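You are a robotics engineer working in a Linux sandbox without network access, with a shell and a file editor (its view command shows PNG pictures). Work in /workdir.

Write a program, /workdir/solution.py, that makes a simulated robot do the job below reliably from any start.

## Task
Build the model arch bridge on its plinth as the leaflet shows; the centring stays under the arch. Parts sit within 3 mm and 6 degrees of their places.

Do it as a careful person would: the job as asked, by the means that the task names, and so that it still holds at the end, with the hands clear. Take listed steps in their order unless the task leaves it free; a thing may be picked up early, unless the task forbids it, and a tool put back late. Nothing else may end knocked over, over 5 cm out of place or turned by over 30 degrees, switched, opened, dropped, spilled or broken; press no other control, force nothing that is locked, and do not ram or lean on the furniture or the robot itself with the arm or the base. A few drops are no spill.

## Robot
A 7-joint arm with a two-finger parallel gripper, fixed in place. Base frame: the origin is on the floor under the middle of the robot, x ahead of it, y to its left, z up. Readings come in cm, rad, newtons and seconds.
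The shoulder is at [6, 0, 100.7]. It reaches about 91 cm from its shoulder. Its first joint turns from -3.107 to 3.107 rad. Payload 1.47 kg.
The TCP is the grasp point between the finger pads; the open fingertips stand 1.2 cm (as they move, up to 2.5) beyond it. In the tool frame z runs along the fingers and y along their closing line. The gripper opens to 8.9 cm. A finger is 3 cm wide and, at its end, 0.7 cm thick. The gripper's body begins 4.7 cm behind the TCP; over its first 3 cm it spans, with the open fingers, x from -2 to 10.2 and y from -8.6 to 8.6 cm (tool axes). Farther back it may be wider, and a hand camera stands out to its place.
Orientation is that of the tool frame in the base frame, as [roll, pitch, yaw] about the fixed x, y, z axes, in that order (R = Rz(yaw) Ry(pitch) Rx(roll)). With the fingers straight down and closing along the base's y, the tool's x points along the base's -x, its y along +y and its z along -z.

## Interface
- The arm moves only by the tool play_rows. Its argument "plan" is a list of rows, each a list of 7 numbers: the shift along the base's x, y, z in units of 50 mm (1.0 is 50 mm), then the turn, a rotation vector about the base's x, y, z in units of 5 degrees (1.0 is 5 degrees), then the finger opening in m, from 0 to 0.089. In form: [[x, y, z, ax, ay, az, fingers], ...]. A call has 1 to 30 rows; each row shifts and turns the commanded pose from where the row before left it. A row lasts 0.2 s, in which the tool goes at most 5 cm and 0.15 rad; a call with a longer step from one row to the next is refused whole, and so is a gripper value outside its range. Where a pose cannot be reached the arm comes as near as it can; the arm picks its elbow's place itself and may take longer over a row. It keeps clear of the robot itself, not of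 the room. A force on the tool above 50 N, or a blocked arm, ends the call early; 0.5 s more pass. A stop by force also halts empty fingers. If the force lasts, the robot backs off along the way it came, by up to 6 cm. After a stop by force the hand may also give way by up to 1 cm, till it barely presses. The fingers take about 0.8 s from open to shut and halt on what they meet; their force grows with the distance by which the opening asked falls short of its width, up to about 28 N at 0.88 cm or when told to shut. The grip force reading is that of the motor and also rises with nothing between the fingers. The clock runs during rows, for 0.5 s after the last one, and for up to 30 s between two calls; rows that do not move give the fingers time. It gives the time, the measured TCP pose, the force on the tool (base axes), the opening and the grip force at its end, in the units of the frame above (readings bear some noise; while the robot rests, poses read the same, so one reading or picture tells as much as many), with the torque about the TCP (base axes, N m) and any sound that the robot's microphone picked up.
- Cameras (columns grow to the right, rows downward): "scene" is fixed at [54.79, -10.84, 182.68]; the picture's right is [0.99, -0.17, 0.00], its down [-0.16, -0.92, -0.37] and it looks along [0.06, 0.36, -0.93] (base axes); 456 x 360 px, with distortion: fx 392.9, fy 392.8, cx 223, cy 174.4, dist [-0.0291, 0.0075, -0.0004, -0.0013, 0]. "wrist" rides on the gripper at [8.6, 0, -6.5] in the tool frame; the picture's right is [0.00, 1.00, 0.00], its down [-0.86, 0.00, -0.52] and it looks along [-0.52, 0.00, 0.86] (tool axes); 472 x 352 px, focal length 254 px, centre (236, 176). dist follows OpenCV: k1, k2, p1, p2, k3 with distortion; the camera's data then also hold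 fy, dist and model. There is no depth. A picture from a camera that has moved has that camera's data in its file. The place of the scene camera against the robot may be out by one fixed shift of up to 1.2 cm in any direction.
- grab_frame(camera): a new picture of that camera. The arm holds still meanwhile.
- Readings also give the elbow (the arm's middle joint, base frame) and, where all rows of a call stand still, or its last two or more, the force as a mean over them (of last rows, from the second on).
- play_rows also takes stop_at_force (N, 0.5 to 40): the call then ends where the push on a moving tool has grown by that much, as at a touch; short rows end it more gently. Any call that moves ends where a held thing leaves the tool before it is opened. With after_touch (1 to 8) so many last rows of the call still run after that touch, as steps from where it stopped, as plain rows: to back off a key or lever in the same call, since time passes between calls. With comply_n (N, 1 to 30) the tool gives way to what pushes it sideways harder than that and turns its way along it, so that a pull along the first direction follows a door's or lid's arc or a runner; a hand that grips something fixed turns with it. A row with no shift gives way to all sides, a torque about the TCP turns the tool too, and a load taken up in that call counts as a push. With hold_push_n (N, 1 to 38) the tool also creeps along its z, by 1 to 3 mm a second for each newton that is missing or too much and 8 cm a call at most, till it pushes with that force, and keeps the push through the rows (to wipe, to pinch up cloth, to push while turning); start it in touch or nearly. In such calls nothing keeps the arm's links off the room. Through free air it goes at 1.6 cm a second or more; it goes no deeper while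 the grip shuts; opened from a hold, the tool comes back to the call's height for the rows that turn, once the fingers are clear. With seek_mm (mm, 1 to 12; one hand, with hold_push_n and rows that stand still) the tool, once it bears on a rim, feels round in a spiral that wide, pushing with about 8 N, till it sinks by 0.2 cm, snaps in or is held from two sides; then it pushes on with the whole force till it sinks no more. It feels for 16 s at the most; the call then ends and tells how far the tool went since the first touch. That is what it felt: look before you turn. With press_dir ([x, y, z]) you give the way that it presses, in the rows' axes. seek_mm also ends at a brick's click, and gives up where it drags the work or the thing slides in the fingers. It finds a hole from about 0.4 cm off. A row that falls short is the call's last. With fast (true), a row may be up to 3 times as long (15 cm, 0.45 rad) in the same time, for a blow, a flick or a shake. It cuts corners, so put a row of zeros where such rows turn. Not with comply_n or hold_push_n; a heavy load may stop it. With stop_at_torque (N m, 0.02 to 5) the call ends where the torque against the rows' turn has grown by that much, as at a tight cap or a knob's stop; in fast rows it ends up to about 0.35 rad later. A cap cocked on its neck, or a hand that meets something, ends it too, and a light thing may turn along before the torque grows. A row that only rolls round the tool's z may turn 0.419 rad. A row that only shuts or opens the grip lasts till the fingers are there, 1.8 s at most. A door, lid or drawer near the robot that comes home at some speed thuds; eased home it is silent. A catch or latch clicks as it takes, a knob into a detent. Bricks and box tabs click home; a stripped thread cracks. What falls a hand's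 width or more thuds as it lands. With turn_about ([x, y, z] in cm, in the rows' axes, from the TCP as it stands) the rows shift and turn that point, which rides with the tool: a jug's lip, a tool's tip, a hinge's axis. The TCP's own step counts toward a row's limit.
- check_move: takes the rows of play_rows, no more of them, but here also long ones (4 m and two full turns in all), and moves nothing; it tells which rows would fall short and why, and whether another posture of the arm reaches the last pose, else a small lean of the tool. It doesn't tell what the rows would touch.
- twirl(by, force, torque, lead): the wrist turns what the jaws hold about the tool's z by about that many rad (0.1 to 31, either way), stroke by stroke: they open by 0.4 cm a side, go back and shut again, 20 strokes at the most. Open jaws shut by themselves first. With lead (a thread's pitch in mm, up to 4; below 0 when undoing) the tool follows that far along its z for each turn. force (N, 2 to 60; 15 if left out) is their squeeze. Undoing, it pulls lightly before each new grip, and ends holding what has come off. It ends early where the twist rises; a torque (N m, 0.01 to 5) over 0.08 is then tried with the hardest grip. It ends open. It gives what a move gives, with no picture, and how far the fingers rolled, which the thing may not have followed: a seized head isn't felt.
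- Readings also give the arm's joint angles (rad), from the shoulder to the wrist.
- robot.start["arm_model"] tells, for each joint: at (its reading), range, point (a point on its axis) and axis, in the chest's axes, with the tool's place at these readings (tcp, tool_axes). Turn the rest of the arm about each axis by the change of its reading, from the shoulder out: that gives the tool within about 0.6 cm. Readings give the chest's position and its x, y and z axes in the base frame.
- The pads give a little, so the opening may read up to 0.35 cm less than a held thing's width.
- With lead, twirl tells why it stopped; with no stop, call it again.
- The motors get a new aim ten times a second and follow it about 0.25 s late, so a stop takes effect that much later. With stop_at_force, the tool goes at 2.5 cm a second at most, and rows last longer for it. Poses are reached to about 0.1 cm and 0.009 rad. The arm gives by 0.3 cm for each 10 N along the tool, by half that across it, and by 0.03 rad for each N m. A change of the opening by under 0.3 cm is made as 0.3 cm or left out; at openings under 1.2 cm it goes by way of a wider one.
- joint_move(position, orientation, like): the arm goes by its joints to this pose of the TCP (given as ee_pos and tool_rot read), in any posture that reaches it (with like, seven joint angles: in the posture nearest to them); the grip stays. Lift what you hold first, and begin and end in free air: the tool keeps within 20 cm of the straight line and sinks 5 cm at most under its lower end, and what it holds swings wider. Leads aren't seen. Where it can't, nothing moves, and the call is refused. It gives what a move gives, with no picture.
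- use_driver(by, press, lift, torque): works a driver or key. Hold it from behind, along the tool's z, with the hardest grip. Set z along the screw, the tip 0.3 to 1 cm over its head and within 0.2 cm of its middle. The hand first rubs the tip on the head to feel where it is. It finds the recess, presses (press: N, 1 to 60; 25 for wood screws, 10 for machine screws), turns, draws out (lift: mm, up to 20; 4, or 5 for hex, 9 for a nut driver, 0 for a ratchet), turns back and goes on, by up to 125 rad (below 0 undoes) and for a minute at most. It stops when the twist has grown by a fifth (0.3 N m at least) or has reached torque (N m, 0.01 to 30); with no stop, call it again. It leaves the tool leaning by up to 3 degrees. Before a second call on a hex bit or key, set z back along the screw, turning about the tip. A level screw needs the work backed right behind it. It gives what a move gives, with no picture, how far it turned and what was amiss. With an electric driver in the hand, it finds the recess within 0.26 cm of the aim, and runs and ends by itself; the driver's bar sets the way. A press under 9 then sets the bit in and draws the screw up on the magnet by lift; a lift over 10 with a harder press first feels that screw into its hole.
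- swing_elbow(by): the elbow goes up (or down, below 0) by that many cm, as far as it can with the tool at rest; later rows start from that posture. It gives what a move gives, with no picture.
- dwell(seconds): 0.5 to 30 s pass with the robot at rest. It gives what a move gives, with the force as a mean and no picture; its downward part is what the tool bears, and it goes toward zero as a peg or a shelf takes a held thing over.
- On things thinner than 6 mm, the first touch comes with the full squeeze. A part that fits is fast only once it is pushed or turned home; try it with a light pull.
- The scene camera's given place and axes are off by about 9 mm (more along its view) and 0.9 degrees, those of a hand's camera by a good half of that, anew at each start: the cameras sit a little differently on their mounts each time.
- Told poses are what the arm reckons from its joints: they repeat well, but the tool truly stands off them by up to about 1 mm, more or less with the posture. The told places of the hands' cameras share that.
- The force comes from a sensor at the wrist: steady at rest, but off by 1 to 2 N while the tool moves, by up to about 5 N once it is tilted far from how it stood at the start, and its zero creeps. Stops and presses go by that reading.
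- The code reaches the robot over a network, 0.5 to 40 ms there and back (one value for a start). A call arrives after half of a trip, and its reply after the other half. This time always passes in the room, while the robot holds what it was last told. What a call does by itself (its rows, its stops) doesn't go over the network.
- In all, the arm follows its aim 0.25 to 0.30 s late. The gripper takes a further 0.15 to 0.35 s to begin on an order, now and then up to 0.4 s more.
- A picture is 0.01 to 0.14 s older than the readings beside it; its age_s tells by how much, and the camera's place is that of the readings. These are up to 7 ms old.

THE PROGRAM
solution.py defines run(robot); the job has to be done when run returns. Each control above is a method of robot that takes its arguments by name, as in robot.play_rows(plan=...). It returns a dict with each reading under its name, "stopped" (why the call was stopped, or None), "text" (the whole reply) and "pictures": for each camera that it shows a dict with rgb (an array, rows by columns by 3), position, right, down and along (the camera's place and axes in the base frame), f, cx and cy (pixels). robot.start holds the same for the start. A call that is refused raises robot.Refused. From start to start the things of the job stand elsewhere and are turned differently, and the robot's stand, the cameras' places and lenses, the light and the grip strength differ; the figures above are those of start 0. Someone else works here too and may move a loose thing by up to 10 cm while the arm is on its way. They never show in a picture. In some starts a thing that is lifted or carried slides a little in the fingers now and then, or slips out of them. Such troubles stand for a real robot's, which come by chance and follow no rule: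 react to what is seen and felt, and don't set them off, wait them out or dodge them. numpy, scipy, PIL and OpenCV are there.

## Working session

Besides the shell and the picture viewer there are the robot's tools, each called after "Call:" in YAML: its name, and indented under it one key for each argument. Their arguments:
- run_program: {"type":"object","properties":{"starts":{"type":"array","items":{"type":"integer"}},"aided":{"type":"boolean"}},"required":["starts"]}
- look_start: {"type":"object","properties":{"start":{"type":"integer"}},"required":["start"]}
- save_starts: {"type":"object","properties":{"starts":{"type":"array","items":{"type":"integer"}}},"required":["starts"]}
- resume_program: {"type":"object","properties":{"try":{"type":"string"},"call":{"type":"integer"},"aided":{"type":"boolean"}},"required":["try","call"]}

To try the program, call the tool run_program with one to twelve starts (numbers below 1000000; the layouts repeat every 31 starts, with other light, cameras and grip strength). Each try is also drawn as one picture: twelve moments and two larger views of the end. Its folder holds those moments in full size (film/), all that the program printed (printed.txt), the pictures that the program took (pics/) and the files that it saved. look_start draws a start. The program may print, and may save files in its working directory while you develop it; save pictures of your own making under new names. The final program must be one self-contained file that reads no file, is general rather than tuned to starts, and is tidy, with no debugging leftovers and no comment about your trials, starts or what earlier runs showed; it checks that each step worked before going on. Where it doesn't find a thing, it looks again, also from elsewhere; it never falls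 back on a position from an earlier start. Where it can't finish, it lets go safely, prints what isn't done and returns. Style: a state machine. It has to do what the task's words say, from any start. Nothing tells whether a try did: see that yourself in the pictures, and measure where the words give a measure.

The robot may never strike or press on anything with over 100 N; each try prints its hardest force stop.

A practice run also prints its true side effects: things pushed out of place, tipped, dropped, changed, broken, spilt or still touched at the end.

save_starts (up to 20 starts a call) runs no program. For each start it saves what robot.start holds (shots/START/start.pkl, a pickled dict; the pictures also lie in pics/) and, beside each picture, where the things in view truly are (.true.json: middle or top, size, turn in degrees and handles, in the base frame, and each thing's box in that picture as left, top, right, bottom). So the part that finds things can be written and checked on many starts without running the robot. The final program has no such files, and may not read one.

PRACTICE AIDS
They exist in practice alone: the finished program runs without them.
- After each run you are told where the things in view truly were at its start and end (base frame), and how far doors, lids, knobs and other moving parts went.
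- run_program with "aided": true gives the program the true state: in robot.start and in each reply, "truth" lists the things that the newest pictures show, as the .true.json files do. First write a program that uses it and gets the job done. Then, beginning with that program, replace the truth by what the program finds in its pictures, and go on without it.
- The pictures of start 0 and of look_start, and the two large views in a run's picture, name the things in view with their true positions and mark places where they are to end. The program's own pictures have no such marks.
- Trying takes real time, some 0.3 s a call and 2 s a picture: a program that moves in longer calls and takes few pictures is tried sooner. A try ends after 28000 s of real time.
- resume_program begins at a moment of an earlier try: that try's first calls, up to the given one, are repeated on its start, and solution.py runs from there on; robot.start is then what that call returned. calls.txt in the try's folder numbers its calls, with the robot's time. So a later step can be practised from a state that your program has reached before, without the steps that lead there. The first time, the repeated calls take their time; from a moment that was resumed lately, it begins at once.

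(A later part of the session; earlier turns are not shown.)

```bash
cd /workdir && cat src/m_job.py
```

```text
# ---------------------------------------------------------------- the job

MOST_TROUBLES, MOST_MOVES = 20, 35
CLEAR = 13.5                  # a height over the board that no part reaches
ROLL, PITCH = 4.5 * DEG, 2.5 * DEG     # how far a part leans as it enters the pocket
LEEWAY = 0.15                 # how far it may be off sideways then
LIFT = 3.0                    # how far a part is lifted before the grip on it is checked
SEATED = 0.32                 # a part that bears this close over its place has gone in


class Job:
    """A state machine: each state is a method that returns the next one, or raises Trouble."""

    def __init__(self, robot):
        self.robot, self.arm = robot, Arm(robot)
        self.bench = Bench(self.arm)
        self.planner = Planner(self.bench)
        self.troubles = self.moves = self.doubts = self.dead_ends = 0
        self.plinth_views = []
        self.move = None          # the move under way
        self.focus = None         # the last place of work
        self.seat = None          # the tool's pose with the held part in its place

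    def run(self):
        state = self.locate
        while state:
            try:
                log("STATE", state.__name__, self.arm.reading["time_s"])
                state = state()
            except (Trouble, self.robot.Refused, ValueError) as trouble:
                print(f"{state.__name__}: {trouble}")
                log("TROUBLE", trouble)
                self.troubles += 1
                if state == self.give_up:
                    state = None
                elif self.troubles > MOST_TROUBLES:
                    state = self.give_up
                elif state != self.locate:
                    state = self.recover
        undone = [slot.name for slot in SLOTS if not self.bench.part_in(slot)]
        print("Not done: " + ", ".join(undone) if undone else "The bridge stands.")

    def locate(self):
        """Finds the plinth."""
        picture = (self.robot.grab_frame(camera="scene") if self.troubles else self.robot.start)["pictures"]["scene"]
        self.plinth_views = self.bench.find_site(picture, -90 + (0, 40, -40)[self.troubles % 3])
        return self.survey

    def survey(self):
        """Looks over the whole board, and from other sides again till all parts are found."""
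        bench, self.focus = self.bench, None
        for attempt, turn_by in enumerate((0, 35, -35, 70)):
            wishes = SIDE_VIEWS + ([] if self.plinth_views else PLINTH_VIEWS)
            views = [bench.look(x, y + turn_by / 10, distance, yaw + turn_by, tilt)
                     for x, y, distance, yaw, tilt in wishes]
            if not self.plinth_views:
                bench.review(views)
            views, self.plinth_views, bench.plinth_astray = self.plinth_views + views, [], False
            for seed in range(3):
                bench.find_missing(views, EVERYWHERE, 10 * attempt + 2 * seed)
            if not bench.missing():
                return self.choose
        print("Not found: " + ", ".join(shape.name for shape in bench.missing()))
        return self.give_up

    def inspect(self):
        """Measures the parts round the last place of work, and looks for any that aren't where they were."""
        bench = self.bench
        x, y, z = apply(inverse(bench.site), self.focus)
        views = [bench.look(x, y, 24, yaw, tilt, z) for yaw, tilt in ((-60, -15), (-20, 15))]
        bench.review(views)
        if bench.missing() and not bench.plinth_astray:
            views += [bench.look(x, y, 34, yaw, tilt) for yaw, tilt in ((-60, 25), (-100, 0), (-160, 0))]
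            bench.update(views)
            for seed in range(2):
                bench.find_missing(views, ((x - 18, x + 18), (max(y - 18, -21), min(y + 18, 28))), 2 * seed)
        log("misses", self.bench)
        return self.survey if bench.missing() or bench.plinth_astray else self.choose

    def choose(self):
        """Picks the next part and its grip; where none can be reached, the fingers may go closer to the leaflet."""
        if self.dead_ends > len(LEAFLETS) + 1 or self.moves > MOST_MOVES:
            return self.give_up
        self.bench.leaflet, self.dead_ends = LEAFLETS[min(self.dead_ends, len(LEAFLETS) - 1)], self.dead_ends + 1
        self.move, self.moves, self.dead_ends = self.planner.next_move(), self.moves + 1, 0
        if self.move is None:
            return self.check
        log("MOVE", self.move)
        self.focus = self.move.part.middle
        return self.approach

    def approach(self):
        """Brings the open fingers to the part, measuring it on the way."""
        arm, bench, move = self.arm, self.bench, self.move
        part, obstacles = move.part, bench.obstacles()
        arm.set_fingers(move.opening)
        backs = np.arange(STAND_OFF, 11.1, 1.5)
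        tools = part.at @ move.tool @ np.array([pose(-back * Z) for back in backs])
        free = (clearance(tools, hand_solids(move.opening), obstacles) > 0.3) & (arm.kinematics.best(tools)[1] < np.inf)
        self.planner.failed.append(part.at @ move.tool)
        arm.travel(tools[max(np.argmin(np.r_[free, False]) - 1, 0)], obstacles,
                   arm.kinematics.best(part.at @ move.tool, arm.joints)[0][0])
        for back in (STAND_OFF - 1, 0):
            view = arm.picture()
            seen, score = bench.refit(part, [view], spread=(0.15, 0.02))
            bench.update([view], least=0.45 - 0.2 * self.doubts)
            if part in bench.parts and score is not None and score < 0.7 - 0.15 * self.doubts:
                bench.forget(part)
            if bench.missing():
                self.doubts += 1
                raise Trouble("a part is no longer where it was")
            part.at = seen.at
            log("  part", part, score)
            if not arm.slide(part.at @ move.tool @ pose(-back * Z), speed=2.5 if back else 1.5, touch=4):
                raise Trouble(f"the fingers don't get to the {part.shape.name}")
        return self.take

    def take(self):
        """Shuts the fingers on the part and lifts it."""
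        arm, bench, move = self.arm, self.bench, self.move
        shape, width = move.part.shape, move.grip.widths[0]
        arm.set_fingers(width - SQUEEZE)
        log("  width", arm.width, arm.reading["grip_force"], arm.force)
        if not -0.65 < arm.width - width < (2.6 if move.askew else 0.3):
            raise Trouble(f"the fingers haven't closed properly on the {shape.name}")
        self.planner.failed.pop()
        self.doubts = 0
        bench.forget(move.part)
        arm.held = Thing(shape, inverse(move.tool))
        if not arm.slide(shifted(arm.aim, LIFT * Z), speed=3):
            raise Trouble(f"the {shape.name} doesn't come up")
        bench.measure_held(arm.picture(), turning=inverse(move.grip.tools[0]) if move.askew else None)
        if not move.askew and self.slid_from(inverse(move.tool)) > 1:
            return self.put_back
        return self.line_up if move.slot else self.put_aside

    def slid_from(self, at):
        """How far the held part has slid from that pose in the fingers."""
        held = self.arm.held
        return norm(apply(held.at, held.shape.core) - apply(at, held.shape.core)).max()

    def put_back(self):
        """Lets a part that has slid too far to be carried safely down again, to take it anew."""
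        arm, move = self.arm, self.move
        print(f"The {arm.held.shape.name} has slid in the fingers and is taken anew.")
        self.planner.failed.append(move.part.at @ move.tool)
        arm.slide(shifted(arm.aim, -LIFT * Z), speed=1, touch=3)
        move.target = move.part.at
        return self.release

    def held_grip(self):
        """The grip as it has been measured."""
        grip, tool = self.move.grip, inverse(self.arm.held.at)
        contact = apply(tool @ inverse(grip.tools[0]), grip.contacts)
        return Grips(tool[None], np.array([self.arm.width]), contact, grip.kinds, grip.costs)

    def can_leave(self, target):
        """Whether the part, held as it is now, can be left at that pose; notes how far to open there."""
        costs, openings = access(self.arm.kinematics, self.arm.held.shape, target, self.held_grip(),
                                 self.bench.obstacles(), least=0.04)
        log("  access", costs, openings)
        if costs[0] < np.inf:
            self.move.opening = openings[0]
        return costs[0] < np.inf

    def line_up(self):
        """Carries the part to just over its slot, and sets it true there by what the hand camera shows."""
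        arm, bench, move = self.arm, self.bench, self.move
        held, obstacles, target = arm.held, bench.obstacles(), bench.fitted(move.slot, move.target)
        if not self.can_leave(target):
            return self.put_aside
        hover, slack, as_taken = shifted(target, move.slot.hover * Z + move.bias), np.zeros(6), held.at
        posture = arm.kinematics.best(target @ inverse(held.at), arm.joints)[0][0]
        beside = shifted(hover @ inverse(held.at), -4.5 * bench.plinth.at[:3, 1])
        if clearance(beside, hand_solids(arm.width, held), obstacles)[0] > 1:
            arm.carry(beside, obstacles, posture)
            view = self.view_of_held(slack, 2 * ARM_NOISE)
            slack = view.slack
            if not arm.slide(view.tool @ inverse(view.hand) @ hover @ inverse(held.at), speed=4, touch=6):
                raise Trouble("the way to the bridge is blocked")
        else:
            arm.carry(hover @ inverse(held.at), obstacles, posture)
        self.focus = apply(target, held.shape.middle)
        foot = held.shape.middle * [1, 1, 0]
        for _ in range(4):
            view = self.view_of_held(slack, ARM_NOISE / 2)
            miss = difference(view.hand @ held.at, hover)
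            log("  hover miss", miss, difference(arm.aim, view.tool))
            if norm(miss[3:]) < 0.012 and norm(miss[:3]) < 0.4:
                arm.slide(shifted(arm.aim, apply(hover, foot) - apply(view.hand @ held.at, foot)), speed=2)
                break
            arm.slide(view.tool @ inverse(view.hand) @ hover @ inverse(held.at), speed=3)
        self.seat = shifted(arm.aim, -move.slot.hover * Z)
        return self.put_aside if self.slid_from(as_taken) > 0.35 and not self.can_leave(target) else self.lower

    def view_of_held(self, slack, spread):
        """A picture, placed by the plinth in it, in which the held part has been measured."""
        view = self.arm.picture()
        self.arm.check_hold()
        view.slack = slack
        self.bench.steady(view, spread)
        if self.bench.plinth_astray:
            raise Trouble("the plinth is no longer where it was")
        self.bench.measure_held(view)
        return view

    def lower(self):
        """Lets the part down till it bears; where it catches on something, lifts it to line it up anew."""
        arm, move, shape = self.arm, self.move, self.arm.held.shape
        arm.rest()
        unloaded = arm.force, arm.moment
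        if arm.slide(shifted(self.seat, 1.2 * Z), speed=1.2, touch=3):
            if shape in (PIER, CENTRING):
                self.tip_into_pocket()
            else:
                arm.slide(shifted(self.seat, -0.5 * Z), speed=0.5, touch=3)
        arm.check_hold()
        gap = (arm.measured @ arm.held.at)[2, 3] - (self.seat @ arm.held.at)[2, 3]
        log("  gap", gap, (arm.force - unloaded[0]) @ self.bench.site[:3, :3], arm.moment - unloaded[1])
        if gap > SEATED:
            move.catches, move.bias = move.catches + 1, move.bias + self.way_off(unloaded, gap)
            arm.slide(shifted(arm.aim, (move.slot.hover - gap) * Z), speed=2)
            if move.catches > 4:
                raise Trouble(f"the {shape.name} doesn't go into its place")
            return self.line_up
        if shape is PIER:
            arm.slide(shifted(arm.aim, (PIER_SET_IN + 0.13) * move.target[:3, 0]), speed=0.6)
            log("  pushed", (arm.force - unloaded[0]) @ self.bench.site[:3, :3])
        return self.release

    def tip_into_pocket(self):
        """The pocket is tight, so one corner goes in first and up to the rail; there the part is set upright."""
        arm, held = self.arm, self.arm.held

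        def tool(side, roll, pitch, aside, height):
            corner = np.array([held.shape.corners[:, 0].min(), side * HALF, 0])
            lean = turn([-side * roll * ROLL, -pitch * PITCH * (held.shape is PIER), 0])
            leaning = pose(corner + (0, side * aside, height), lean) @ pose(-corner)
            return self.seat @ held.at @ leaning @ inverse(held.at)

        def room(side):
            at = tool(side, 1, 1, 0, 0.2)
            reached = arm.kinematics.best(at, arm.joints)[1][0] < np.inf
            return reached * clearance(at, hand_solids(arm.width), self.bench.obstacles(), 0.6)[0]

        side = max((1, -1) if self.move.catches % 2 else (-1, 1), key=room)
        if room(side) > 0:
            arm.slide(tool(side, 1, 1, -LEEWAY, 1.0), speed=1)
            arm.slide(tool(side, 1, 1, -LEEWAY, -0.4), speed=0.5, touch=3)
            height = arm.measured[2, 3] - tool(side, 1, 1, -LEEWAY, 0)[2, 3]
            log("  corner", side, height)
            if height > 0.37:
                return
            for roll, pitch, aside in ((1, 1, -LEEWAY), (1, 1, LEEWAY), (0, 1, LEEWAY), (0, 0, LEEWAY / 3)):
                arm.slide(tool(side, roll, pitch, aside, height + 0.1), speed=0.4)
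                log("    in", arm.force @ self.bench.site[:3, :3])
        arm.slide(shifted(arm.aim, (self.seat[2, 3] - 0.5 - arm.aim[2, 3]) * Z), speed=0.5, touch=3)

    def way_off(self, unloaded, gap):
        """Presses the caught part on lightly, and gives a small shift away from what it bears on."""
        arm, axes = self.arm, self.bench.plinth.at[:3, :3]
        arm.slide(shifted(arm.aim, -0.2 * Z), speed=1)
        arm.rest()
        force, moment = arm.force - unloaded[0], arm.moment - unloaded[1]
        foot = apply(arm.aim @ arm.held.at, arm.held.shape.middle * [1, 1, 0])
        arm_of_force = arm.aim[:3, 3] + 100 * np.cross(force, moment) / (force @ force + 0.1) - foot
        contact = (arm_of_force - force * arm_of_force[2] / max(force[2], 1)) @ axes
        log("  caught", force @ axes, contact)
        if arm.held.shape in (PIER, CENTRING):
            axis = 0 if gap > 1.2 else 1
            return -0.08 * np.sign(contact[axis]) * axes[:, axis]
        return 0.1 * unit(force * [1, 1, 0])

    def put_aside(self):
        """Sets the held part down at a free spot on the board."""
        arm, bench, move = self.arm, self.bench, self.move
        tried = any(move.target is at for at in self.planner.visited)
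        if move.slot or tried or not self.can_leave(move.target):
            part = Thing(arm.held.shape, arm.aim @ arm.held.at)
            spot = self.planner.best_spot(part, self.held_grip(), np.zeros(1))[0]
            move.slot, move.target = None, move.part.at if spot is None else spot
            if not self.can_leave(move.target):
                raise Trouble(f"there is no room to set the {part.shape.name} down")
        self.seat = move.target @ inverse(arm.held.at)
        self.planner.visited.append(move.target)
        arm.carry(shifted(self.seat, 3 * Z), bench.obstacles(), arm.kinematics.best(self.seat, arm.joints)[0][0])
        self.focus = apply(move.target, arm.held.shape.middle)
        arm.slide(shifted(self.seat, -1.2 * Z), speed=1, touch=3)
        arm.check_hold()
        log("  gap", arm.measured[2, 3] - self.seat[2, 3])
        return self.release

    def release(self):
        """Opens the fingers and draws them back."""
        arm, bench, move = self.arm, self.bench, self.move
        bench.newest = Thing(arm.held.shape, move.target)
        bench.parts.append(bench.newest)
        arm.set_fingers(move.opening)
        arm.held = None
        if not arm.slide(arm.aim @ pose(-STAND_OFF * Z), speed=2.5, touch=5):
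            raise Trouble("the fingers don't come free")
        return self.inspect

    def recover(self):
        """Gets the hand clear, finds out whether it still holds the part, and has things looked over."""
        arm, bench = self.arm, self.bench
        arm.rest()
        if arm.held and not arm.gripping:
            self.focus = np.r_[apply(arm.aim @ arm.held.at, arm.held.shape.middle)[:2], bench.site[2, 3] + 3]
            arm.held = None
        elif arm.gripping and not arm.held:
            arm.set_fingers(self.move.opening)
        arm.withdraw(bench.fixtures() + bench.parts, bench.site[2, 3] + CLEAR)
        if arm.held:
            return self.put_aside
        return self.survey if self.focus is None or len(self.planner.failed) % 3 == 2 else self.inspect

    def check(self):
        """Looks the finished bridge over, with the hand well clear of it."""
        bench = self.bench
        x, y, _ = apply(inverse(bench.site), bench.plinth.middle)
        bench.newest = None
        bench.review([bench.look(x, y, 30, yaw, -15, 6) for yaw in (-45, -90, -135)])
        log("misses", self.bench)
        if bench.missing():
            return self.survey
        return None if len(bench.built()) == len(SLOTS) else self.choose

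    def give_up(self):
        """Sets down what is still held, straight under the hand, and draws the hand clear."""
        arm, bench = self.arm, self.bench
        if arm.held:
            arm.slide(shifted(arm.aim, (bench.site[2, 3] + DESK - arm.aim[2, 3]) * Z), speed=2.5, touch=3)
            arm.set_fingers(arm.width + SPARES[1])
            arm.held = None
        if self.move:
            arm.withdraw(bench.fixtures() + bench.parts, bench.site[2, 3] + CLEAR + 3)
        return None


def run(robot):
    Job(robot).run()
```

```bash
cd /workdir && cat src/i_grips.py src/k_plan.py
```

```text
# ---------------------------------------------------------------- choosing grips

SPARES = (1.8, 1.0)           # how much wider than a part the fingers open
STAND_OFF = 5.0               # the way in and out along the fingers
PAD = np.array([(x, 0, -z) for x in np.arange(-1.25, 1.3, 0.5) for z in np.arange(0.25, 3.3, 0.5)])


class Grips:
    """Ways to hold a part: tool poses in its frame, with the width gripped, the middle of the contact and a cost."""

    def __init__(self, tools, widths, contacts, kinds, costs):
        self.tools, self.widths, self.contacts, self.kinds, self.costs = tools, widths, contacts, kinds, costs

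    def columns(self):
        return self.tools, self.widths, self.contacts, self.kinds, self.costs

    def __getitem__(self, rows):
        return Grips(*(column[rows] for column in self.columns()))


def grips_across(shape, closing, width, through, penalty, least_area=3.2):
    """The grips that close along an axis, on faces `width` apart and evenly about the point `through`."""
    side = unit(np.cross(closing, Z if abs(closing[2]) < 0.9 else Y))
    angles = np.arange(36) * 10 * DEG
    axes = turn(np.outer(angles, closing)) @ np.array([side, closing, np.cross(side, closing)]).T
    step, reach = (0.35, 2.8) if shape.radius < 4 else (0.6, 6.6)
    offsets = np.array([(x, 0, z) for x in np.arange(-reach, reach + 0.1, step) for z in np.arange(-reach, 3.1, step)])
    kinds = np.repeat(np.arange(len(axes)), len(offsets))
    tips = (through + offsets @ axes.transpose(0, 2, 1)).reshape(-1, 3)
    pads = tips[:, None] + PAD @ axes[kinds].transpose(0, 2, 1)
    bearing = np.min([np.clip(0.5 - shape.distance(pads + way * (width / 2 - 0.2) * closing) / 0.4, 0, 1)
                      for way in (-1, 1)], axis=0)
    areas, centres = 0.25 * bearing.sum(1), bearing @ PAD / (bearing.sum(1)[:, None] + 1e-9)
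    rows = np.flatnonzero((areas > least_area) & (np.abs(centres[:, 0]) < 0.7) & (centres[:, 2] < -0.6))
    axes, tips, kinds = axes[kinds[rows]], tips[rows], kinds[rows]
    tools = poses(tips - fingertip(width) * axes[:, :, 2], axes)
    contacts = tips + np.einsum("nij,nj->ni", axes, centres[rows])
    costs = penalty + 2.5 * np.maximum(1 - areas[rows] / 7, 0) + 0.3 * np.abs(centres[rows, 0])
    both = Grips(np.concatenate([tools, tools @ pose(rotation=about_z(np.pi))]), np.full(2 * len(rows), width),
                 np.tile(contacts, (2, 1)), np.r_[kinds, kinds + 36], np.tile(costs, 2))
    room = np.min([clearance(both.tools @ pose(-back * Z), hand_solids(width + SPARES[1]), [Thing(shape, np.eye(4))])
                   for back in (-0.3, 2, 4)], axis=0)
    return both[room > 0.15]


@functools.lru_cache(maxsize=None)
def grips_for(shape):
    """All grips on a shape; those across its front and back come cheapest."""
    pairs = [(Y, 2 * HALF, shape.middle, 0.0)]
    size = np.ptp(shape.corners, axis=0)
    if shape is PIER:
        column = shape.solids[0]
        pairs += [(X, np.ptp(column.corners[:, 0]), column.middle + 2 * Z, 0.2), (X, size[0], 1.4 * Z, 1.0),
                  (X, size[0], 1.4 * Z, 7.0, 1.0)]
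    else:
        pairs.append((Z, size[2], shape.middle, 0.5, 1.0 if shape is ROADWAY else 3.2))
    if shape in (STONE, KEYSTONE):
        pairs.append((X, size[0], shape.middle, 2.0, 1.5))
    sets = [grips_across(shape, *pair) for pair in pairs]
    for k, grips in enumerate(sets):
        grips.kinds += 100 * k
    grips = Grips(*map(np.concatenate, zip(*(grips.columns() for grips in sets))))
    if shape is ROADWAY:
        grips.costs += 3.0 * ~shows_a_hole(grips.tools)
    elif shape in (STONE, KEYSTONE):
        grips.costs += 0.6 * ~shows_two_faces(shape.solids[0], grips.tools)
    return grips


def shows_two_faces(solid, tools):
    """Whether the hand camera sees two faces of the solid in these grips, and so can tell how it is turned."""
    eyes = (tools @ CAMERA)[:, :3, 3]
    return np.sum(eyes @ solid.normals.T + solid.offsets > 0.12 * norm(eyes - solid.middle)[:, None], axis=1) > 1


def shows_a_hole(tools):
    """Whether the hand camera looks steeply down on one of the roadway's holes in these grips."""
    cameras = tools @ CAMERA
    rays = unit(np.array([[-PEG_X, 0, 0.7], [PEG_X, 0, 0.7]]) - cameras[:, None, :3, 3])
    return np.any((np.sum(rays * cameras[:, None, :3, 2], 2) > np.cos(27 * DEG)) & (rays[..., 2] < -0.8), axis=1)


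def access(kinematics, shape, at, grips, obstacles, least=0.15):
    """The cost (inf if it can't be done) of taking or leaving a part at a pose by each grip, and the opening for it.

    The shut hand goes straight up and down, the open one along its fingers.  `at` may be one pose for each grip.
    """
    tools = at @ grips.tools
    levers = np.einsum("...ij,...j->...i", at[..., :2, :3], grips.contacts - shape.balance)
    tilts = np.arccos(np.clip(-tools[:, 2, 2], -1, 1))
    costs = np.where(tilts < 82 * DEG, tilts ** 2 + shape.volume * norm(levers) / 700, np.inf) + grips.costs / 2
    openings = grips.widths.copy()

    def room_along(rows, opening, steps):
        room = np.ones(len(rows))
        for step in steps:
            left = room > least
            room[left] = np.minimum(room[left], clearance(step(tools[rows[left]]), hand_solids(opening), obstacles, 1))
        return np.where(room > least, 4 * np.maximum(0.65 - room, 0) ** 2 + 0.3 * (1 - room), np.inf)

    rising = [functools.partial(shifted, shift=rise * Z) for rise in (0, 1, 3)]
    backing = [lambda t, back=back: t @ pose(-back * Z) for back in (0, 1.5, 3, STAND_OFF)]
    for width in np.unique(grips.widths):
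        rows = np.flatnonzero((grips.widths == width) & (costs < np.inf))
        costs[rows] += room_along(rows, width, rising)
        rows = rows[costs[rows] < np.inf]
        options = [room_along(rows, width + spare, backing) + 0.8 * k for k, spare in enumerate(SPARES)]
        costs[rows] += np.min(options, axis=0)
        openings[rows] += np.take(SPARES, np.argmin(options, axis=0))
    for step in (rising[0], rising[-1], backing[-1]):
        rows = np.flatnonzero(costs < np.inf)
        postures, strains = kinematics.best(step(tools[rows]))
        costs[rows] += np.where(arm_clearance(kinematics, postures, obstacles) > 0.8, strains / 5, np.inf)
    return costs, openings


# ---------------------------------------------------------------- choosing what to do next

REGRIP = 2.0                  # the cost of setting a part down once more
TOPPLE = 50 * DEG             # a roadway that lies on its side is let go at this slant, and settles on its base
NO_WAY = 40.0                 # the cost of a spot from which no way on is known


class Taking:
    """For each grip on a part: the cost of taking it so, the opening, and the tool's pose in the part's frame.

    Where the arm can't bring the fingers square to the part they come `askew`, and turn it as they shut.
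    """

    def __init__(self, kinematics, part, obstacles):
        self.part, self.grips = part, grips_for(part.shape)
        self.costs, self.openings = access(kinematics, part.shape, part.at, self.grips, obstacles)
        self.tools, self.askew = self.grips.tools.copy(), self.costs.min() == np.inf
        for angle in np.array([7, -7, 14, -14, 20, -20, 30, -30, 40, -40]) * DEG if self.askew else ():
            pivots, swivel = apply(part.at, self.grips.contacts), about_z(angle)
            at = poses(pivots + (part.at[:3, 3] - pivots) @ swivel.T, [swivel @ part.at[:3, :3]] * len(pivots))
            costs = access(kinematics, part.shape, at, self.grips, obstacles)[0] + 6 * abs(angle)
            tools = at @ self.grips.tools
            rows = np.flatnonzero((costs < self.costs) & (np.abs(tools[:, 2, 1]) < 0.3))
            for back in (0, 2, STAND_OFF):
                rows = rows[clearance(tools[rows] @ pose(-back * Z), hand_solids(OPEN), obstacles + [part]) > 0.2]
            self.costs[rows], self.openings[rows], self.tools[rows] = costs[rows], OPEN, inverse(part.at) @ tools[rows]


class Move:
    """Taking a part by one of its grips to a slot, or (with no slot) to a free spot on the board."""

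    def __init__(self, taking, k, target, slot=None):
        self.part, self.askew, self.target, self.slot = taking.part, taking.askew, target, slot
        self.grip, self.tool, self.opening = taking.grips[[k]], taking.tools[k], taking.openings[k]
        self.catches, self.bias = 0, np.zeros(3)


def varied(shape, grips, costs, wide):
    """The rows of the cheapest grips of each kind; if `wide`, also of a deep, a middling and a shallow one."""
    rows = leaders(-costs, grips.kinds, 2)
    if wide:
        merits = -grips.costs - 0.3 * norm(grips.contacts - shape.balance)
        rows = np.union1d(rows, leaders(merits, 20 * grips.kinds + np.round(2 * grips.costs), 1))
    return rows[costs[rows] < np.inf]


def room_for(shape, spots, obstacles):
    """How far the shape at each spot lies from all but the board and the desk."""
    things = [thing for thing in obstacles if thing.shape not in (BOARD, DESK_TOP)]
    return clearance(spots, [(solid, 0.0) for solid in shape.solids], things, 3.5)


class Planner:
    """Chooses the parts, their grips and where they go."""

    def __init__(self, bench):
        self.bench, self.kinematics = bench, bench.arm.kinematics
        self.failed = []          # tool poses at which taking a part has failed
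        self.visited = []         # poses at which a part has been set aside

    def taking(self, part):
        """The ways to take the part; those like one that has failed there cost more."""
        taking = Taking(self.kinematics, part, self.bench.obstacles(but=part))
        for tool in self.failed:
            apart = part.at @ taking.tools - tool
            taking.costs += 1.5 * (norm(apart[:, :3, :3]).max(1) < 0.3) * (norm(apart[:, :3, 3]) < 3)
        return taking

    def leaving(self, slot, obstacles=None):
        """Each grip's cost for leaving a part in the slot (by default, when its turn has come), and the part's pose."""
        plinth = self.bench.plinth.at
        earlier = [Thing(other.shape, plinth @ other.ways[0]) for other in SLOTS if other.step < slot.step]
        obstacles, targets = obstacles or self.bench.fixtures() + earlier, plinth @ np.array(slot.ways)
        costs = np.array([access(self.kinematics, slot.shape, at, grips_for(slot.shape), obstacles)[0]
                          for at in targets])
        return costs.min(0), targets[costs.argmin(0)]

    def free_spots(self, shape, grips, obstacles):
        """Poses in which the shape can lie free, at a few places to which these grips can bring it, and their costs.

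        The places lie on the board, or else on the desk at its ends.
        """
        site, rests = self.bench.site, shape.resting_turns(18 * DEG)
        places = np.array([(x, y, DESK * (abs(x) > BOARD_X[1])) for x in range(-44, 45, 2) for y in range(-13, 8, 2)])
        if shape is ROADWAY:
            rests = np.concatenate([rests, turn(np.outer((-1, 1), TOPPLE * X))])
        turns = (about_z(np.arange(12) * 30 * DEG)[:, None] @ rests).reshape(-1, 3, 3)
        place, turns = np.repeat(np.arange(len(places)), len(turns)), np.tile(turns, (len(places), 1, 1))
        origins = places[place] - turns @ shape.middle
        origins[:, 2] = places[place, 2] - np.min(turns[:, 2] @ shape.corners.T, axis=1)
        spots, on_desk = site @ poses(origins, turns), places[place, 2] < 0
        x, y, _ = (shape.corners @ turns.transpose(0, 2, 1) + origins[:, None]).T
        rims = np.min([(BOARD_X[1] - np.abs(x)) * (1 - 2 * on_desk), y - BOARD_Y[0], BOARD_Y[1] - y], axis=(0, 1))
        room = np.minimum(room_for(shape, spots, obstacles), rims + 0.5)
        worth = room.reshape(len(places), -1).max(1) + room.reshape(len(places), -1).mean(1) + 2 * places[:, 2]
        worth -= 0.24 * np.abs(norm(apply(site, places) - self.kinematics.shoulder) - 55)
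        rows = np.flatnonzero(room > 1)
        usable = np.unique(place[rows[self.at_spots(shape, spots[rows], grips, obstacles, 0.04).min(1) < np.inf]])
        chosen = usable[leaders(worth[usable], np.round(places[usable, :2] / 9) @ [100, 1], 1)[:5]]
        keep = np.isin(place, chosen) & (room > 1)
        return spots[keep], (0.3 * (3.5 - room) + 0.5 * (turns[:, 2, 2] < 0.9) + on_desk)[keep]

    def leaning_spots(self, shape, obstacles):
        """Poses in which the shape stands on the desk and leans on an end of the board, and a cost for each.

        There a part that has been laid down by its top and bottom can be taken by its front and back.
        """
        spots = []
        for x, y, side, way_up in itertools.product(BOARD_X, np.arange(-10, 6, 3), (-1, 1), (-1, 1)):
            normal, slope = unit(Z + np.sign(x) * X), unit(Z - np.sign(x) * X)
            axes = np.c_[side * way_up * np.cross(normal, slope), side * normal, way_up * slope]
            at = pose((x, y, 0) + HALF * normal, axes)
            spots.append(shifted(at, (DESK - apply(at, shape.corners)[:, 2].min()) / slope[2] * slope))
        spots = self.bench.site @ np.array(spots)
        room = room_for(shape, spots, obstacles)
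        return spots[room > 1], 0.3 * (3.5 - room[room > 1]) + 3

    def at_spots(self, shape, spots, grips, obstacles, least):
        """The cost of each grip (columns) at each spot (rows)."""
        count = len(grips.costs)
        at, rows = np.repeat(spots, count, 0), np.tile(np.arange(count), len(spots))
        return access(self.kinematics, shape, at, grips[rows], obstacles, least)[0].reshape(len(spots), count)

    def best_spot(self, part, grips, costs):
        """The free spot from which the part can best go on to its slot, and which of the grips takes it there."""
        shape, obstacles = part.shape, self.bench.obstacles(but=part)
        if costs.min() == np.inf:
            return None, None
        cheapest = leaders(-costs, grips.kinds, 1)[:3]
        spots, stays = self.free_spots(shape, grips[cheapest[costs[cheapest] < np.inf]], obstacles)
        if shape is CENTRING:
            spots, stays = map(np.concatenate, zip((spots, stays), self.leaning_spots(shape, obstacles)))
        if not len(spots):
            return None, None
        slots = [slot for slot in SLOTS if slot.shape is shape]
        slots = [slot for slot in slots if not self.bench.part_in(slot)] or slots
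        leaving = np.min([self.leaving(slot)[0] for slot in slots if slot.step == slots[0].step], axis=0)
        every, extra = grips_for(shape), stays + norm(spots[:, :3, 3] - part.middle) / 80
        for used in self.visited + [part.at]:
            extra += 4 * (norm((spots - used)[:, :3, :3]).max(1) < 0.2) * (norm((spots - used)[:, :3, 3]) < 3)
        for wide in (False, True):
            firsts = varied(shape, grips, costs, wide)
            lasts = varied(shape, every, np.minimum(leaving, NO_WAY + every.costs) if wide else leaving, wide)
            down = self.at_spots(shape, spots, grips[firsts], obstacles, 0.04)
            up = self.at_spots(shape, spots, every[lasts], obstacles, 0.15)
            onward, table = np.min(up + leaving[lasts], axis=1, initial=NO_WAY), np.hstack([up, down])
            if shape is ROADWAY:
                onward[within(spots[:, 2, 2], np.cos([TOPPLE + 0.1, TOPPLE - 0.1]))] = 4 * REGRIP
            for _ in range(2):
                by_grip = np.min(table + (stays + onward)[:, None], axis=0)
                onward = np.minimum(onward, np.min(table + by_grip, axis=1) + REGRIP)
            totals = down + costs[firsts] + (extra + onward)[:, None]
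            best, k = np.unravel_index(np.argmin(totals), totals.shape)
            log("best spot", totals[best, k], onward[best], len(spots), table.shape[1])
            if totals[best, k] < NO_WAY:
                break
        return (spots[best], firsts[k]) if totals[best, k] < np.inf else (None, None)

    def to_a_spot(self, taking):
        spot, k = self.best_spot(taking.part, taking.grips, taking.costs)
        return None if spot is None else Move(taking, k, spot)

    def aside(self, parts):
        """A move that takes the first of the parts that can be taken out of the way."""
        for part in parts:
            move = self.to_a_spot(self.taking(part))
            if move:
                return move
        raise Trouble("no part can be reached")

    def next_move(self):
        """The next move, or None when the bridge stands."""
        bench = self.bench
        empty = [slot for slot in SLOTS if not bench.part_in(slot)]
        if not empty:
            return None
        step, shape = empty[0].step, empty[0].shape
        early = [bench.part_in(slot) for slot in SLOTS if slot.step > step and slot not in empty]
        loose = [part for part in bench.parts if part not in bench.built()]
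        astray = [part for part in loose if bench.on_plinth(part)]
        in_the_way = sorted(early + astray, key=lambda part: -part.middle[2])
        if early or any(part.shape is not shape for part in astray):
            return self.aside(in_the_way)
        slots = [slot for slot in empty if slot.shape is shape]
        parts = in_the_way[:1] or [part for part in loose if part.shape is shape]
        takings, leavings = [self.taking(part) for part in parts], [self.leaving(slot)[0] for slot in slots]
        table = np.array([[min(np.min(taking.costs + leaving), 8 + taking.costs.min(), 30) for leaving in leavings]
                          for taking in takings]) + [0 if slot.step == step else 100 for slot in slots]
        log("table", [slot.name for slot in slots], table.tolist())
        for i, j in sorted(zip(*linear_sum_assignment(table)), key=lambda pair: table[pair]):
            if slots[j].step == step:
                taking, (costs, targets) = takings[i], self.leaving(slots[j], bench.obstacles(but=parts[i]))
                k = np.argmin(taking.costs + costs)
                if not taking.askew and taking.costs[k] + costs[k] < 12 + taking.costs.min():
                    return Move(taking, k, targets[k], slots[j])
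                move = self.to_a_spot(taking) if costs.min() < np.inf else None
                if move:
                    return move
        return self.aside(self.hindering(parts, [slot for slot in slots if slot.step == step], loose))

    def hindering(self, parts, slots, loose):
        """The loose parts that keep the hand from the parts or from their slots, the nearest first."""
        bench = self.bench
        others = [part for part in loose if part not in parts]
        fixed = [thing for thing in bench.obstacles() if thing not in loose]
        places = [part.middle for part in parts if self.taking(part).costs.min() == np.inf
                  and Taking(self.kinematics, part, fixed).costs.min() < np.inf]
        places += [apply(bench.plinth.at @ slot.ways[0], slot.shape.middle) for slot in slots
                   if self.leaving(slot, fixed + others)[0].min() == np.inf]
        return sorted(others, key=lambda part: part.distance(np.array(places)).min())[:3] if places else []
```

```bash
cd /workdir && cat src/j_bench.py src/g_room.py && cat src/d_kit.py
```

```text
# ---------------------------------------------------------------- keeping track of the parts

# Wished-for views: the place looked at (x, y), the distance, the camera's side and its tilt (degrees).
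PLINTH_VIEWS = [(0, 0, 29, -10, 0), (0, 0, 29, -60, 30), (0, 0, 29, -90, -15), (0, 0, 29, -170, -10),
                (0, 0, 29, 120, 40)]
SIDE_VIEWS = [(-29, 0, 36, -170, 0), (29, 0, 34, -160, 0), (29, 0, 38, -90, 0), (29, 0, 36, -20, 15),
              (-29, 0, 34, -20, 5), (-29, 0, 38, -90, 0)]
EVERYWHERE = ((-48, 48), (-21, 28))
# How a part may have slid between the pads: across the fingers, along them, and the angle.
SLIDES = [(0, 0, 0), (0, 0.6, 0), (0, 1.2, 0), (0.6, 0, 0), (-0.6, 0, 0), (0.5, 0.5, 0), (-0.5, 0.5, 0),
          (0, 0.3, 0.15), (0, 0.3, -0.15), (0, 0.3, 0.3), (0, 0.3, -0.3)]
FAR_SLIDES = [(0.3, 0.9, 0), (0.5, 1.4, 0), (-0.5, 1.4, 0), (0, 1.8, 0)]
SLIDING = (0.3, 0.3, 1e-4, 1e-5, 1e-5, 0.02)
LEAFLET_PLAY = 4.0            # how far behind its usual place the leaflet may stand
PIER_SET_IN = 0.3             # a pier is set down this far short of the end of the pocket, and then slid there


class Bench:
    """Where the site and the parts are."""

    def __init__(self, arm):
        self.arm, self.site, self.plinth = arm, np.eye(4), Thing(PLINTH, np.eye(4))
        self.parts, self.lost, self.newest = [], [], None
        self.plinth_astray, self.leaflet = False, LEAFLET

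    def on_site(self, *shapes):
        return [Thing(shape, self.site) for shape in shapes]

    def fixtures(self):
        return self.on_site(BOARD, DESK_TOP, self.leaflet) + [self.plinth]

    def missing(self):
        counts = {shape: count - sum(part.shape is shape for part in self.parts) for shape, count in KIT.items()}
        return {shape: count for shape, count in counts.items() if count}

    def obstacles(self, but=None):
        unseen = self.on_site(UNSEEN) if sum(self.missing().values()) > (self.arm.held is not None) else []
        return self.fixtures() + self.on_site(DESK_THINGS) + unseen + [part for part in self.parts if part is not but]

    def part_in(self, slot):
        """The part that sits well in the slot, if any; more is asked of the one that has just been set."""
        for part in self.parts:
            limits = (0.22, 4 * DEG) if part is self.newest else (0.29, 5.5 * DEG)
            if part.shape is slot.shape and np.all(np.less(slot.miss(self.plinth, part), limits)):
                return part
        return None

    def built(self):
        return [part for part in map(self.part_in, SLOTS) if part]

    def fitted(self, slot, target):
        """The pose to let a part down to, given the parts that are there."""
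        along, middle = self.plinth.at[:3, 0], self.plinth.at[:3, 3]
        if slot.shape is PIER:
            return shifted(target, -PIER_SET_IN * target[:3, 0])
        piers = [part for part in self.built() if part.shape is PIER]
        if slot.shape is ROADWAY:
            left, right = (apply(pier.at, (PEG_X - PIER_X, 0, PIER_TOP)) for pier in piers)
            way = unit(right - left) * np.sign(target[:3, 0] @ along)
            return pose((left + right) / 2, turn(np.cross(target[:3, 0], way)) @ target[:3, :3])
        between = np.mean([pier.at[:3, 3] for pier in piers], axis=0) - middle
        outwards = np.sign((target[:3, 3] - middle) @ along) * (slot.shape is STONE)
        return shifted(target, (between @ along + 0.04 * outwards) * along)

    def look(self, x, y, distance, yaw, tilt, z=1.0, obstacles=None):
        """A picture of a place of the site frame, with the camera on the side `yaw` (degrees) if it can be."""
        heading = np.arctan2(self.site[1, 0], self.site[0, 0])
        return self.arm.look(apply(self.site, (x, y, z)), distance, heading + yaw * DEG, tilt * DEG,
                             obstacles or self.obstacles())

    def find_site(self, scene_picture, side):
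        """Finds the plinth, and from its looks how the hand camera sits; gives the pictures taken."""
        shoulder, mount, plinth = self.arm.kinematics.shoulder, self.arm.mount, self.plinth
        self.site, score = guess_site([scene_picture], shoulder)
        if score < 0.15:
            raise Trouble("the scene camera doesn't show the board")
        views = [self.look(0, -2, 46, side, 0, obstacles=self.on_site(UNSURE))]
        plinth.at = guess_site([self.arm.last_picture], shoulder)[0]
        fit([plinth], views, reaches=(10, 7, 5, 3, 2), spread=(2, 2, 2, 0.01, 0.01, 0.1))
        log("overview", agreement(plinth, views))
        if agreement(plinth, views)[0] < 0.6:
            raise Trouble("the hand camera doesn't show the plinth")
        self.site = plinth.at
        views += [self.look(*wish) for wish in PLINTH_VIEWS]
        ray, results = unit(self.site[:3, 3] - views[0].camera[:3, 3]), []
        for depth in (0, -1.2, 1.2, -2.4, 2.4, -3.6, 3.6):
            plinth.at, mount.correction = shifted(self.site, depth * ray), np.eye(4)
            for view in views:
                view.slack = np.zeros(6)
            fit([plinth], views, reaches=(12, 9, 6, 4, 3, 2, 1.5), slack=ARM_NOISE, calibrate=True)
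            results.append((agreement(plinth, views)[0], plinth.at, mount.correction, [view.slack for view in views]))
        score, plinth.at, mount.correction, slacks = max(results, key=lambda result: result[0])
        self.site = plinth.at
        log("site", [round(r[0], 2) for r in results], self.site[:3, 3], difference(np.eye(4), mount.correction))
        if score < 0.65:
            raise Trouble("the pictures of the plinth don't agree")
        for view, slack in zip(views, slacks):
            view.slack = slack
        return views

    def showing(self, part, views, share=0.4):
        others = [other for other in self.parts if other is not part] + self.on_site(LEAFLET)
        return [view for view in views if view.shows(apply(part.at, part.shape.core), others).mean() > share]

    def refit(self, part, views, spread=(0.3, 0.06)):
        """The part as the views show it, and how well they do (None if they show too little of it).

        A part in its slot counts as shifted only where the views clearly say so.
        """
        views, rivals = self.showing(part, views), []
        others = [other for other in self.parts if other is not part] + self.on_site(LEAFLET) + [self.plinth]
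        if not views:
            return part, None
        inertia = 0.0 if part not in self.built() else 0.06 if part is self.newest else 0.2
        for bonus, reaches, spread in ((inertia, (2, 1.5), (0.03, 0.006)), (0.0, (6, 4, 2.5, 1.5), spread)):
            seen = Thing(part.shape, part.at)
            fit([seen], views, others, reaches=reaches, spread=spread)
            score, marks = agreement(seen, views, others)
            if marks <= 25:
                break
            rivals.append((score + bonus, seen, score))
        return max(rivals, key=lambda rival: rival[0], default=(0, part, None))[1:]

    def forget(self, part):
        self.parts.remove(part)
        self.lost.append(part)

    def update(self, views, least=LIKELY):
        """Measures the parts that the views show, and forgets those that aren't where they were."""
        for part in list(self.parts):
            seen, score = self.refit(part, views)
            if score is not None: log("  refit", part.shape.name, score, difference(part.at, seen.at))
            if score is not None and score < least:
                self.forget(part)
            elif score is not None and len(self.showing(part, views)) > 1:
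                part.at = seen.at

    def find_missing(self, views, region, seed):
        """Searches the views for the missing parts; each find has to hold its own in a second, closer search."""
        fixtures = self.on_site(BOARD, DESK_TOP) + [self.plinth, Thing(LEAFLET, self.site @ pose(LEAFLET_PLAY * Y))]

        def search(count, region, hints, seed):
            return find_parts(shape, count, views, self.site, fixtures, self.parts, region, hints, seed)

        for shape, count in self.missing().items():
            hints = [part.at for part in self.lost if part.shape is shape]
            hints += [self.plinth.at @ slot.ways[0] for slot in SLOTS if slot.shape is shape]
            for part in search(count, region, hints, seed):
                x, y, _ = apply(inverse(self.site), part.middle)
                self.parts += search(1, ((x - 2, x + 2.1), (y - 2, y + 2.1)), [part.at], seed + 1)
                log("found", self.parts[-1])
        if not self.missing():
            self.lost = []

    def follow_plinth(self, views):
        """Measures the plinth, which slides easily and takes the parts on it along."""
        score, marks = agreement(self.plinth, views, self.parts)
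        if marks < 100:
            return
        rivals = [(max(score + 0.05, 0.5), self.plinth.at)]
        for start in [self.plinth.at] + (guess_plinth(self.plinth.at, views) if score < 0.4 else []):
            seen = Thing(PLINTH, start)
            fit([seen], views, self.parts, reaches=(8, 5, 3, 2, 1.5), spread=SLIDING)
            rivals.append((agreement(seen, views, self.parts)[0], seen.at))
        at = max(rivals, key=lambda rival: rival[0])[1]
        log("  plinth", marks, [r[0] for r in rivals], difference(np.eye(4), inverse(self.site) @ at))
        for part in [part for part in self.parts if self.on_plinth(part)]:
            part.at = at @ inverse(self.plinth.at) @ part.at
        self.plinth.at = at

    def on_plinth(self, part):
        return self.plinth.distance(np.r_[part.middle[:2], self.plinth.at[2, 3]]) < 0.5

    def steady(self, view, slack=ARM_NOISE):
        """Corrects the view's pose by what it shows of the plinth and of the parts on it."""
        held, built = self.arm.held, self.built()
        landmarks = [Thing(thing.shape, thing.at) for thing in [self.plinth] + built]
        others = [part for part in self.parts if part not in built]
        others += [Thing(held.shape, view.hand @ held.at)] if held else []
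        fit(landmarks, [view], others, reaches=(4, 2.5, 1.5), spread=FIXED, slack=slack)
        scores, marks = np.transpose([agreement(thing, [view], landmarks + others) for thing in landmarks])
        log("  steady", view.slack, scores @ marks / (marks.sum() + 1e-9), marks.sum(), scores.round(2))
        self.plinth_astray |= marks.sum() > 60 and scores @ marks < 0.45 * marks.sum()

    def review(self, views):
        """Measures all that the views show."""
        self.follow_plinth(views)
        for view in views:
            self.steady(view)
        self.update(views)

    def measure_held(self, view, turning=None):
        """Finds how the held part sits in the fingers.

        It has most likely stayed put; else it has slid and turned between the pads, or been `turning` as they shut.
        """
        held, hand, others = self.arm.held, view.hand, self.parts + [self.plinth]

        def tried(start, spread, bonus=0.0):
            """The rank, the agreement and the pose of a fit; one that rests on few marks ranks lower."""
            part = Thing(held.shape, hand @ start)
            fit([part], [view], others, reaches=(8, 5, 3, 2, 1.5), spread=spread, axes=hand[:3, :3])
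            score, marks = agreement(part, [view], others)
            return score * marks / (marks + 8) + bonus, score, inverse(hand) @ part.at

        def slid(start, slides):
            centre = apply(start, held.shape.middle) * Z
            return [tried(pose(centre + (x, 0, z), about_y(angle)) @ pose(-centre) @ start,
                          (0.4, 0.1, 0.4, 0.01, 0.08, 0.01), -0.2 * abs(angle)) for x, z, angle in slides]

        rivals = [tried(held.at, (0.1, 0.1, 0.1, 0.01, 0.02, 0.01), 0.05)]
        sinkings = [(-drop * hand[2, 0], -drop * hand[2, 2], 0) for drop in np.arange(0.6, 3.1, 0.4)]
        if turning is not None:
            rivals += [tried(nudged(held.at, part * difference(held.at, turning)), (0.4, 0.1))
                       for part in np.linspace(0, 1, 7)] + slid(turning, SLIDES + FAR_SLIDES + sinkings)
        elif rivals[0][1] < 0.88:
            rivals += slid(held.at, SLIDES + sinkings)
        _, score, at = max(rivals, key=lambda rival: rival[0])
        log("  held", [round(r[1], 2) for r in rivals], difference(held.at, at))
        if score < 0.45:
            raise Trouble(f"the {held.shape.name} isn't seen in the fingers")
        held.at = at


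# ---------------------------------------------------------------- keeping clear

OPEN = 8.9
BODY = [Solid([(x * a, y * b, z) for a, b, z in ((2.3, 5.0, -4.6), (3.7, 4.9, -15)) for x in (-1, 1) for y in (-1, 1)]),
        Solid([(x, y, z) for x, z in ((9.5, -6.3), (7.2, -7.5), (8.4, -9.8), (10.8, -8.6)) for y in (-1.3, 1.3)]),
        Solid([(x, y, z) for x, z in ((7.6, -8.3), (3.2, -11.0), (3.6, -12.3), (8.3, -9.4)) for y in (-0.6, 0.6)]),
        box((-5.7, -3.0), (-2, 2), (-11.7, -8.0)),
        box((-3.7, 3.7), (-5.0, 5.0), (-18, -15))]


def hand_solids(opening, held=None):
    """The hand's solids in the tool frame, each with the gap to keep; `held` is a Thing posed in that frame."""
    fingers = finger_solids(opening)
    solids = [(s, 0.0 if i % 4 < 3 else 0.2) for i, s in enumerate(fingers)] + [(s, 0.3) for s in BODY]
    if held is not None:
        solids += [(Solid(apply(held.at, s.corners)), 0.0) for s in held.shape.solids]
    return solids


def clearance(tools, solids, obstacles, enough=3.0):
    """For each tool pose, the least room between the tool's solids and the obstacles, up to `enough`."""
    tools = np.reshape(tools, (-1, 4, 4))
    room = np.full(len(tools), enough, float)
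    middles, radii = np.array([s.middle for s, _ in solids]), np.array([s.radius + gap for s, gap in solids])
    for thing in obstacles:
        local = inverse(thing.at) @ tools
        axes, places = local[:, :3, :3], local[:, :3, 3]
        centres = middles @ axes.transpose(0, 2, 1) + places[:, None]
        for fixed in thing.shape.solids:
            near = fixed.distance(centres) - radii < room[:, None]
            for k in np.flatnonzero(near.any(0)):
                (solid, gap), rows = solids[k], np.flatnonzero(near[:, k] & (room > -0.5))
                ours = solid.corners @ axes[rows].transpose(0, 2, 1) + places[rows, None]
                theirs = (fixed.corners - places[rows, None]) @ axes[rows]
                apart = np.maximum(((ours @ fixed.normals.T).min(1) + fixed.offsets).max(1),
                                   ((theirs @ solid.normals.T).min(1) + solid.offsets).max(1))
                room[rows] = np.minimum(room[rows], apart - gap)
    return room


def arm_clearance(kinematics, postures, obstacles):
    """For each posture, the least room between the obstacles and the links from the elbow to the flange."""
    tools, elbows, wrists = kinematics.forward(postures)
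    axis = [tools[:, :3, 3] - back * tools[:, :3, 2] for back in (20, 25)]
    centres = np.stack([elbows + part * (wrists - elbows) for part in (0, 0.3, 0.55, 0.8, 1)] + axis, 1)
    radii = np.array([7.5, 7.5, 7.5, 7.5, 7.0, 4.6, 5.0])
    return np.min([(thing.distance(centres) - radii).min(1) for thing in obstacles], axis=0, initial=99.0)


# ---------------------------------------------------------------- the kit

HALF = 2.2                    # half the width of every part
WEDGE = 24 * DEG              # the angle that one stone spans
INNER, OUTER, KEY_OUTER = 7.5, 10.3, 10.8
FLOOR = 1.2                   # the floor of the plinth's pocket, over the board
RAIL = 1.7                    # the top of the rails round that pocket
ARCH_CENTRE = -1.0            # over the pocket's floor
PIER_TOP, PEG_TOP, PEG_X = 9.8, 10.6, 11.5
PIER_X = 10.0                 # from the middle of the bridge to a pier's origin
DESK = -1.5                   # the desk's top, over the board
BOARD_X, BOARD_Y = (-34.0, 34.0), (-17.5, 11.5)
WATER_X, WATER_Y = 6.04, (2.41, 4.71)
PALE, WOODEN, RED = (-0.06, 0.36), (0.1, 0.52), (0.4, 1.3)


def on_arch(radius, angle):
    return radius * np.sin(angle), ARCH_CENTRE + radius * np.cos(angle)


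def stone_shape(name, outer, redness):
    """The origin is the middle of the narrow face, on which the stone stands."""
    low, high = INNER * np.sin(WEDGE / 2), outer * np.sin(WEDGE / 2)
    height = (outer - INNER) * np.cos(WEDGE / 2)
    outline = [(-low, 0), (low, 0), (high, height), (-high, height)]
    return Shape(name, [slab(outline, HALF)], slab_edges(outline, HALF), redness)


def pier_shape():
    """The origin is the middle of the foot; the seat for the arch faces -x."""
    nose, seat = (np.subtract(on_arch(r, 2.5 * WEDGE), (PIER_X, 0)) for r in (INNER, OUTER))
    inside, outside = seat[0] + 0.5, -nose[0]
    outline = [(nose[0], 0), (outside, 0), (outside, PIER_TOP), (inside, PIER_TOP), (inside, seat[1]), seat, nose]
    peg = PEG_X - PIER_X
    solids = [box((inside, outside), (-HALF, HALF), (0, PIER_TOP)),
              slab([outline[0], (inside + 1, 0), (inside + 1, seat[1]), seat, nose], HALF),
              box((peg - 0.3, peg + 0.3), (-0.3, 0.3), (PIER_TOP - 1, PEG_TOP))]
    return Shape("pier", solids, distinct(slab_edges(outline, HALF)), PALE)


def centring_shape():
    right = [(6.45, 0), (6.45, 2.78), on_arch(INNER, 1.5 * WEDGE), on_arch(INNER, 0.5 * WEDGE)]
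    outline = right + [(-x, z) for x, z in right[::-1]]
    return Shape("centring", [slab(outline, HALF)], distinct(slab_edges(outline, HALF)), WOODEN)


def roadway_shape():
    ends, deck = (-13.5, 13.5), 0.7
    boxes = [(ends, (-HALF, HALF), (0, deck)), (ends, (-HALF, -1.7), (deck, 1.9)), (ends, (1.7, HALF), (deck, 1.9))]
    edges = [edge for sizes in boxes for edge in box_edges(*sizes)]
    for x in (-PEG_X, PEG_X):
        edges += drawn_edges(ring(x, deck, 0.35, 8))
    return Shape("roadway", [box(*sizes) for sizes in boxes], edges, PALE)


def plinth_shape():
    def frame(x, ys, z):
        return [(-x, ys[0], z), (x, ys[0], z), (x, ys[1], z), (-x, ys[1], z)]

    edges = [e for e in box_edges((-15.46, 15.46), (-4.97, 4.97), (0, FLOOR)) if e[0][2] + e[1][2] == 0]
    edges += drawn_edges(frame(15.28, (-4.74, 4.74), RAIL))
    solids = [box((-15.4, 15.4), (-4.9, 4.9), (0, FLOOR))]
    for side in (-1, 1):
        edges += drawn_edges(frame(WATER_X, np.multiply(WATER_Y, side), RAIL))
        solids += [box((-15.2, 15.2), (2.28 * side, 4.7 * side), (0, RAIL)),
                   box((13.58 * side, 15.2 * side), (-4.7, 4.7), (0, RAIL))]
    return Shape("plinth", solids, edges)


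def distinct(edges):
    """Without the shallow creases, which hardly show."""
    return [edge for edge in edges if np.dot(edge[2], edge[3]) < 0.8]


def plain(name, *solids):
    """A shape that is kept clear of, but not looked for."""
    return Shape(name, list(solids), drawn_edges(solids[0].corners[:2]))


STONE, KEYSTONE = stone_shape("arch stone", OUTER, PALE), stone_shape("keystone", KEY_OUTER, RED)
PIER, CENTRING, ROADWAY, PLINTH = pier_shape(), centring_shape(), roadway_shape(), plinth_shape()
KIT = {ROADWAY: 1, PIER: 2, CENTRING: 1, KEYSTONE: 1, STONE: 4}
BOARD = plain("board", box(BOARD_X, BOARD_Y, (-9, 0)))
DESK_TOP = plain("desk", box((-150, 150), (-22, 90), (-9, DESK)))
DESK_THINGS = plain("things on the desk", box((-150, -49), (-22, 90), (DESK, 2)), box((51, 150), (-22, 90), (DESK, 3)),
                    box((-150, 150), (30, 90), (DESK, 8)), box((-150, 150), (38, 90), (DESK, 22)))
LEAFLETS = [plain("leaflet", Solid([(x, y, z) for x in (-half, half)         # as it is, and less what may be brushed
                                    for y, z in ((12.0, DESK), (32, DESK), (20.6, 25.2), (22, 25.2))]))
            for half in (21, 20.2, 19.4)]
LEAFLET = LEAFLETS[0]
BRINK = plain("room where a falling part would miss the desk", box((-150, 150), (-150, -14.5), (-90, 90)))
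UNSEEN = plain("room where parts may stand", box((-48, 48), (-22, 26), (DESK, 11)))
UNSURE = plain("room where anything may stand", box((-70, 70), (-25, 90), (DESK, 17)),
               box((-28, 28), (6, 90), (DESK, 32)))


class Slot:
    """A part's place in the plinth's frame, the leaflet's step that fills it, and the height to line up at."""

    def __init__(self, name, shape, step, at, hover):
        self.name, self.shape, self.step, self.hover = name, shape, step, hover
        self.ways = [at] if shape is PIER else [at, at @ pose(rotation=about_z(np.pi))]

    def nearest(self, plinth, at):
        """Of the ways round that the part fits, the pose nearest to `at`."""
        return min((plinth.at @ way for way in self.ways), key=lambda way: norm(difference(at, way)[3:]))

    def miss(self, plinth, thing):
        """How far the thing's middle lies from the place (cm), and how far it is turned (rad)."""
        way = self.nearest(plinth, thing.at)
        return norm(apply(way, self.shape.middle) - thing.middle), norm(difference(thing.at, way)[3:])


def in_arch(wedges):
    x, z = on_arch(INNER * np.cos(WEDGE / 2), wedges * WEDGE)
    return pose((x, 0, FLOOR + z), about_y(wedges * WEDGE))


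SLOTS = [Slot("left pier", PIER, 1, pose((-PIER_X, 0, FLOOR), about_z(np.pi)), 2.0),
         Slot("right pier", PIER, 1, pose((PIER_X, 0, FLOOR)), 2.0),
         Slot("centring", CENTRING, 2, pose((0, 0, FLOOR)), 5.5),
         Slot("left lower stone", STONE, 3, in_arch(-2), 5.0),
         Slot("right lower stone", STONE, 3, in_arch(2), 5.0),
         Slot("left upper stone", STONE, 4, in_arch(-1), 3.5),
         Slot("right upper stone", STONE, 4, in_arch(1), 3.5),
         Slot("keystone", KEYSTONE, 5, in_arch(0), 4.0),
         Slot("roadway", ROADWAY, 6, pose((0, 0, FLOOR + PIER_TOP)), 2.5)]
```

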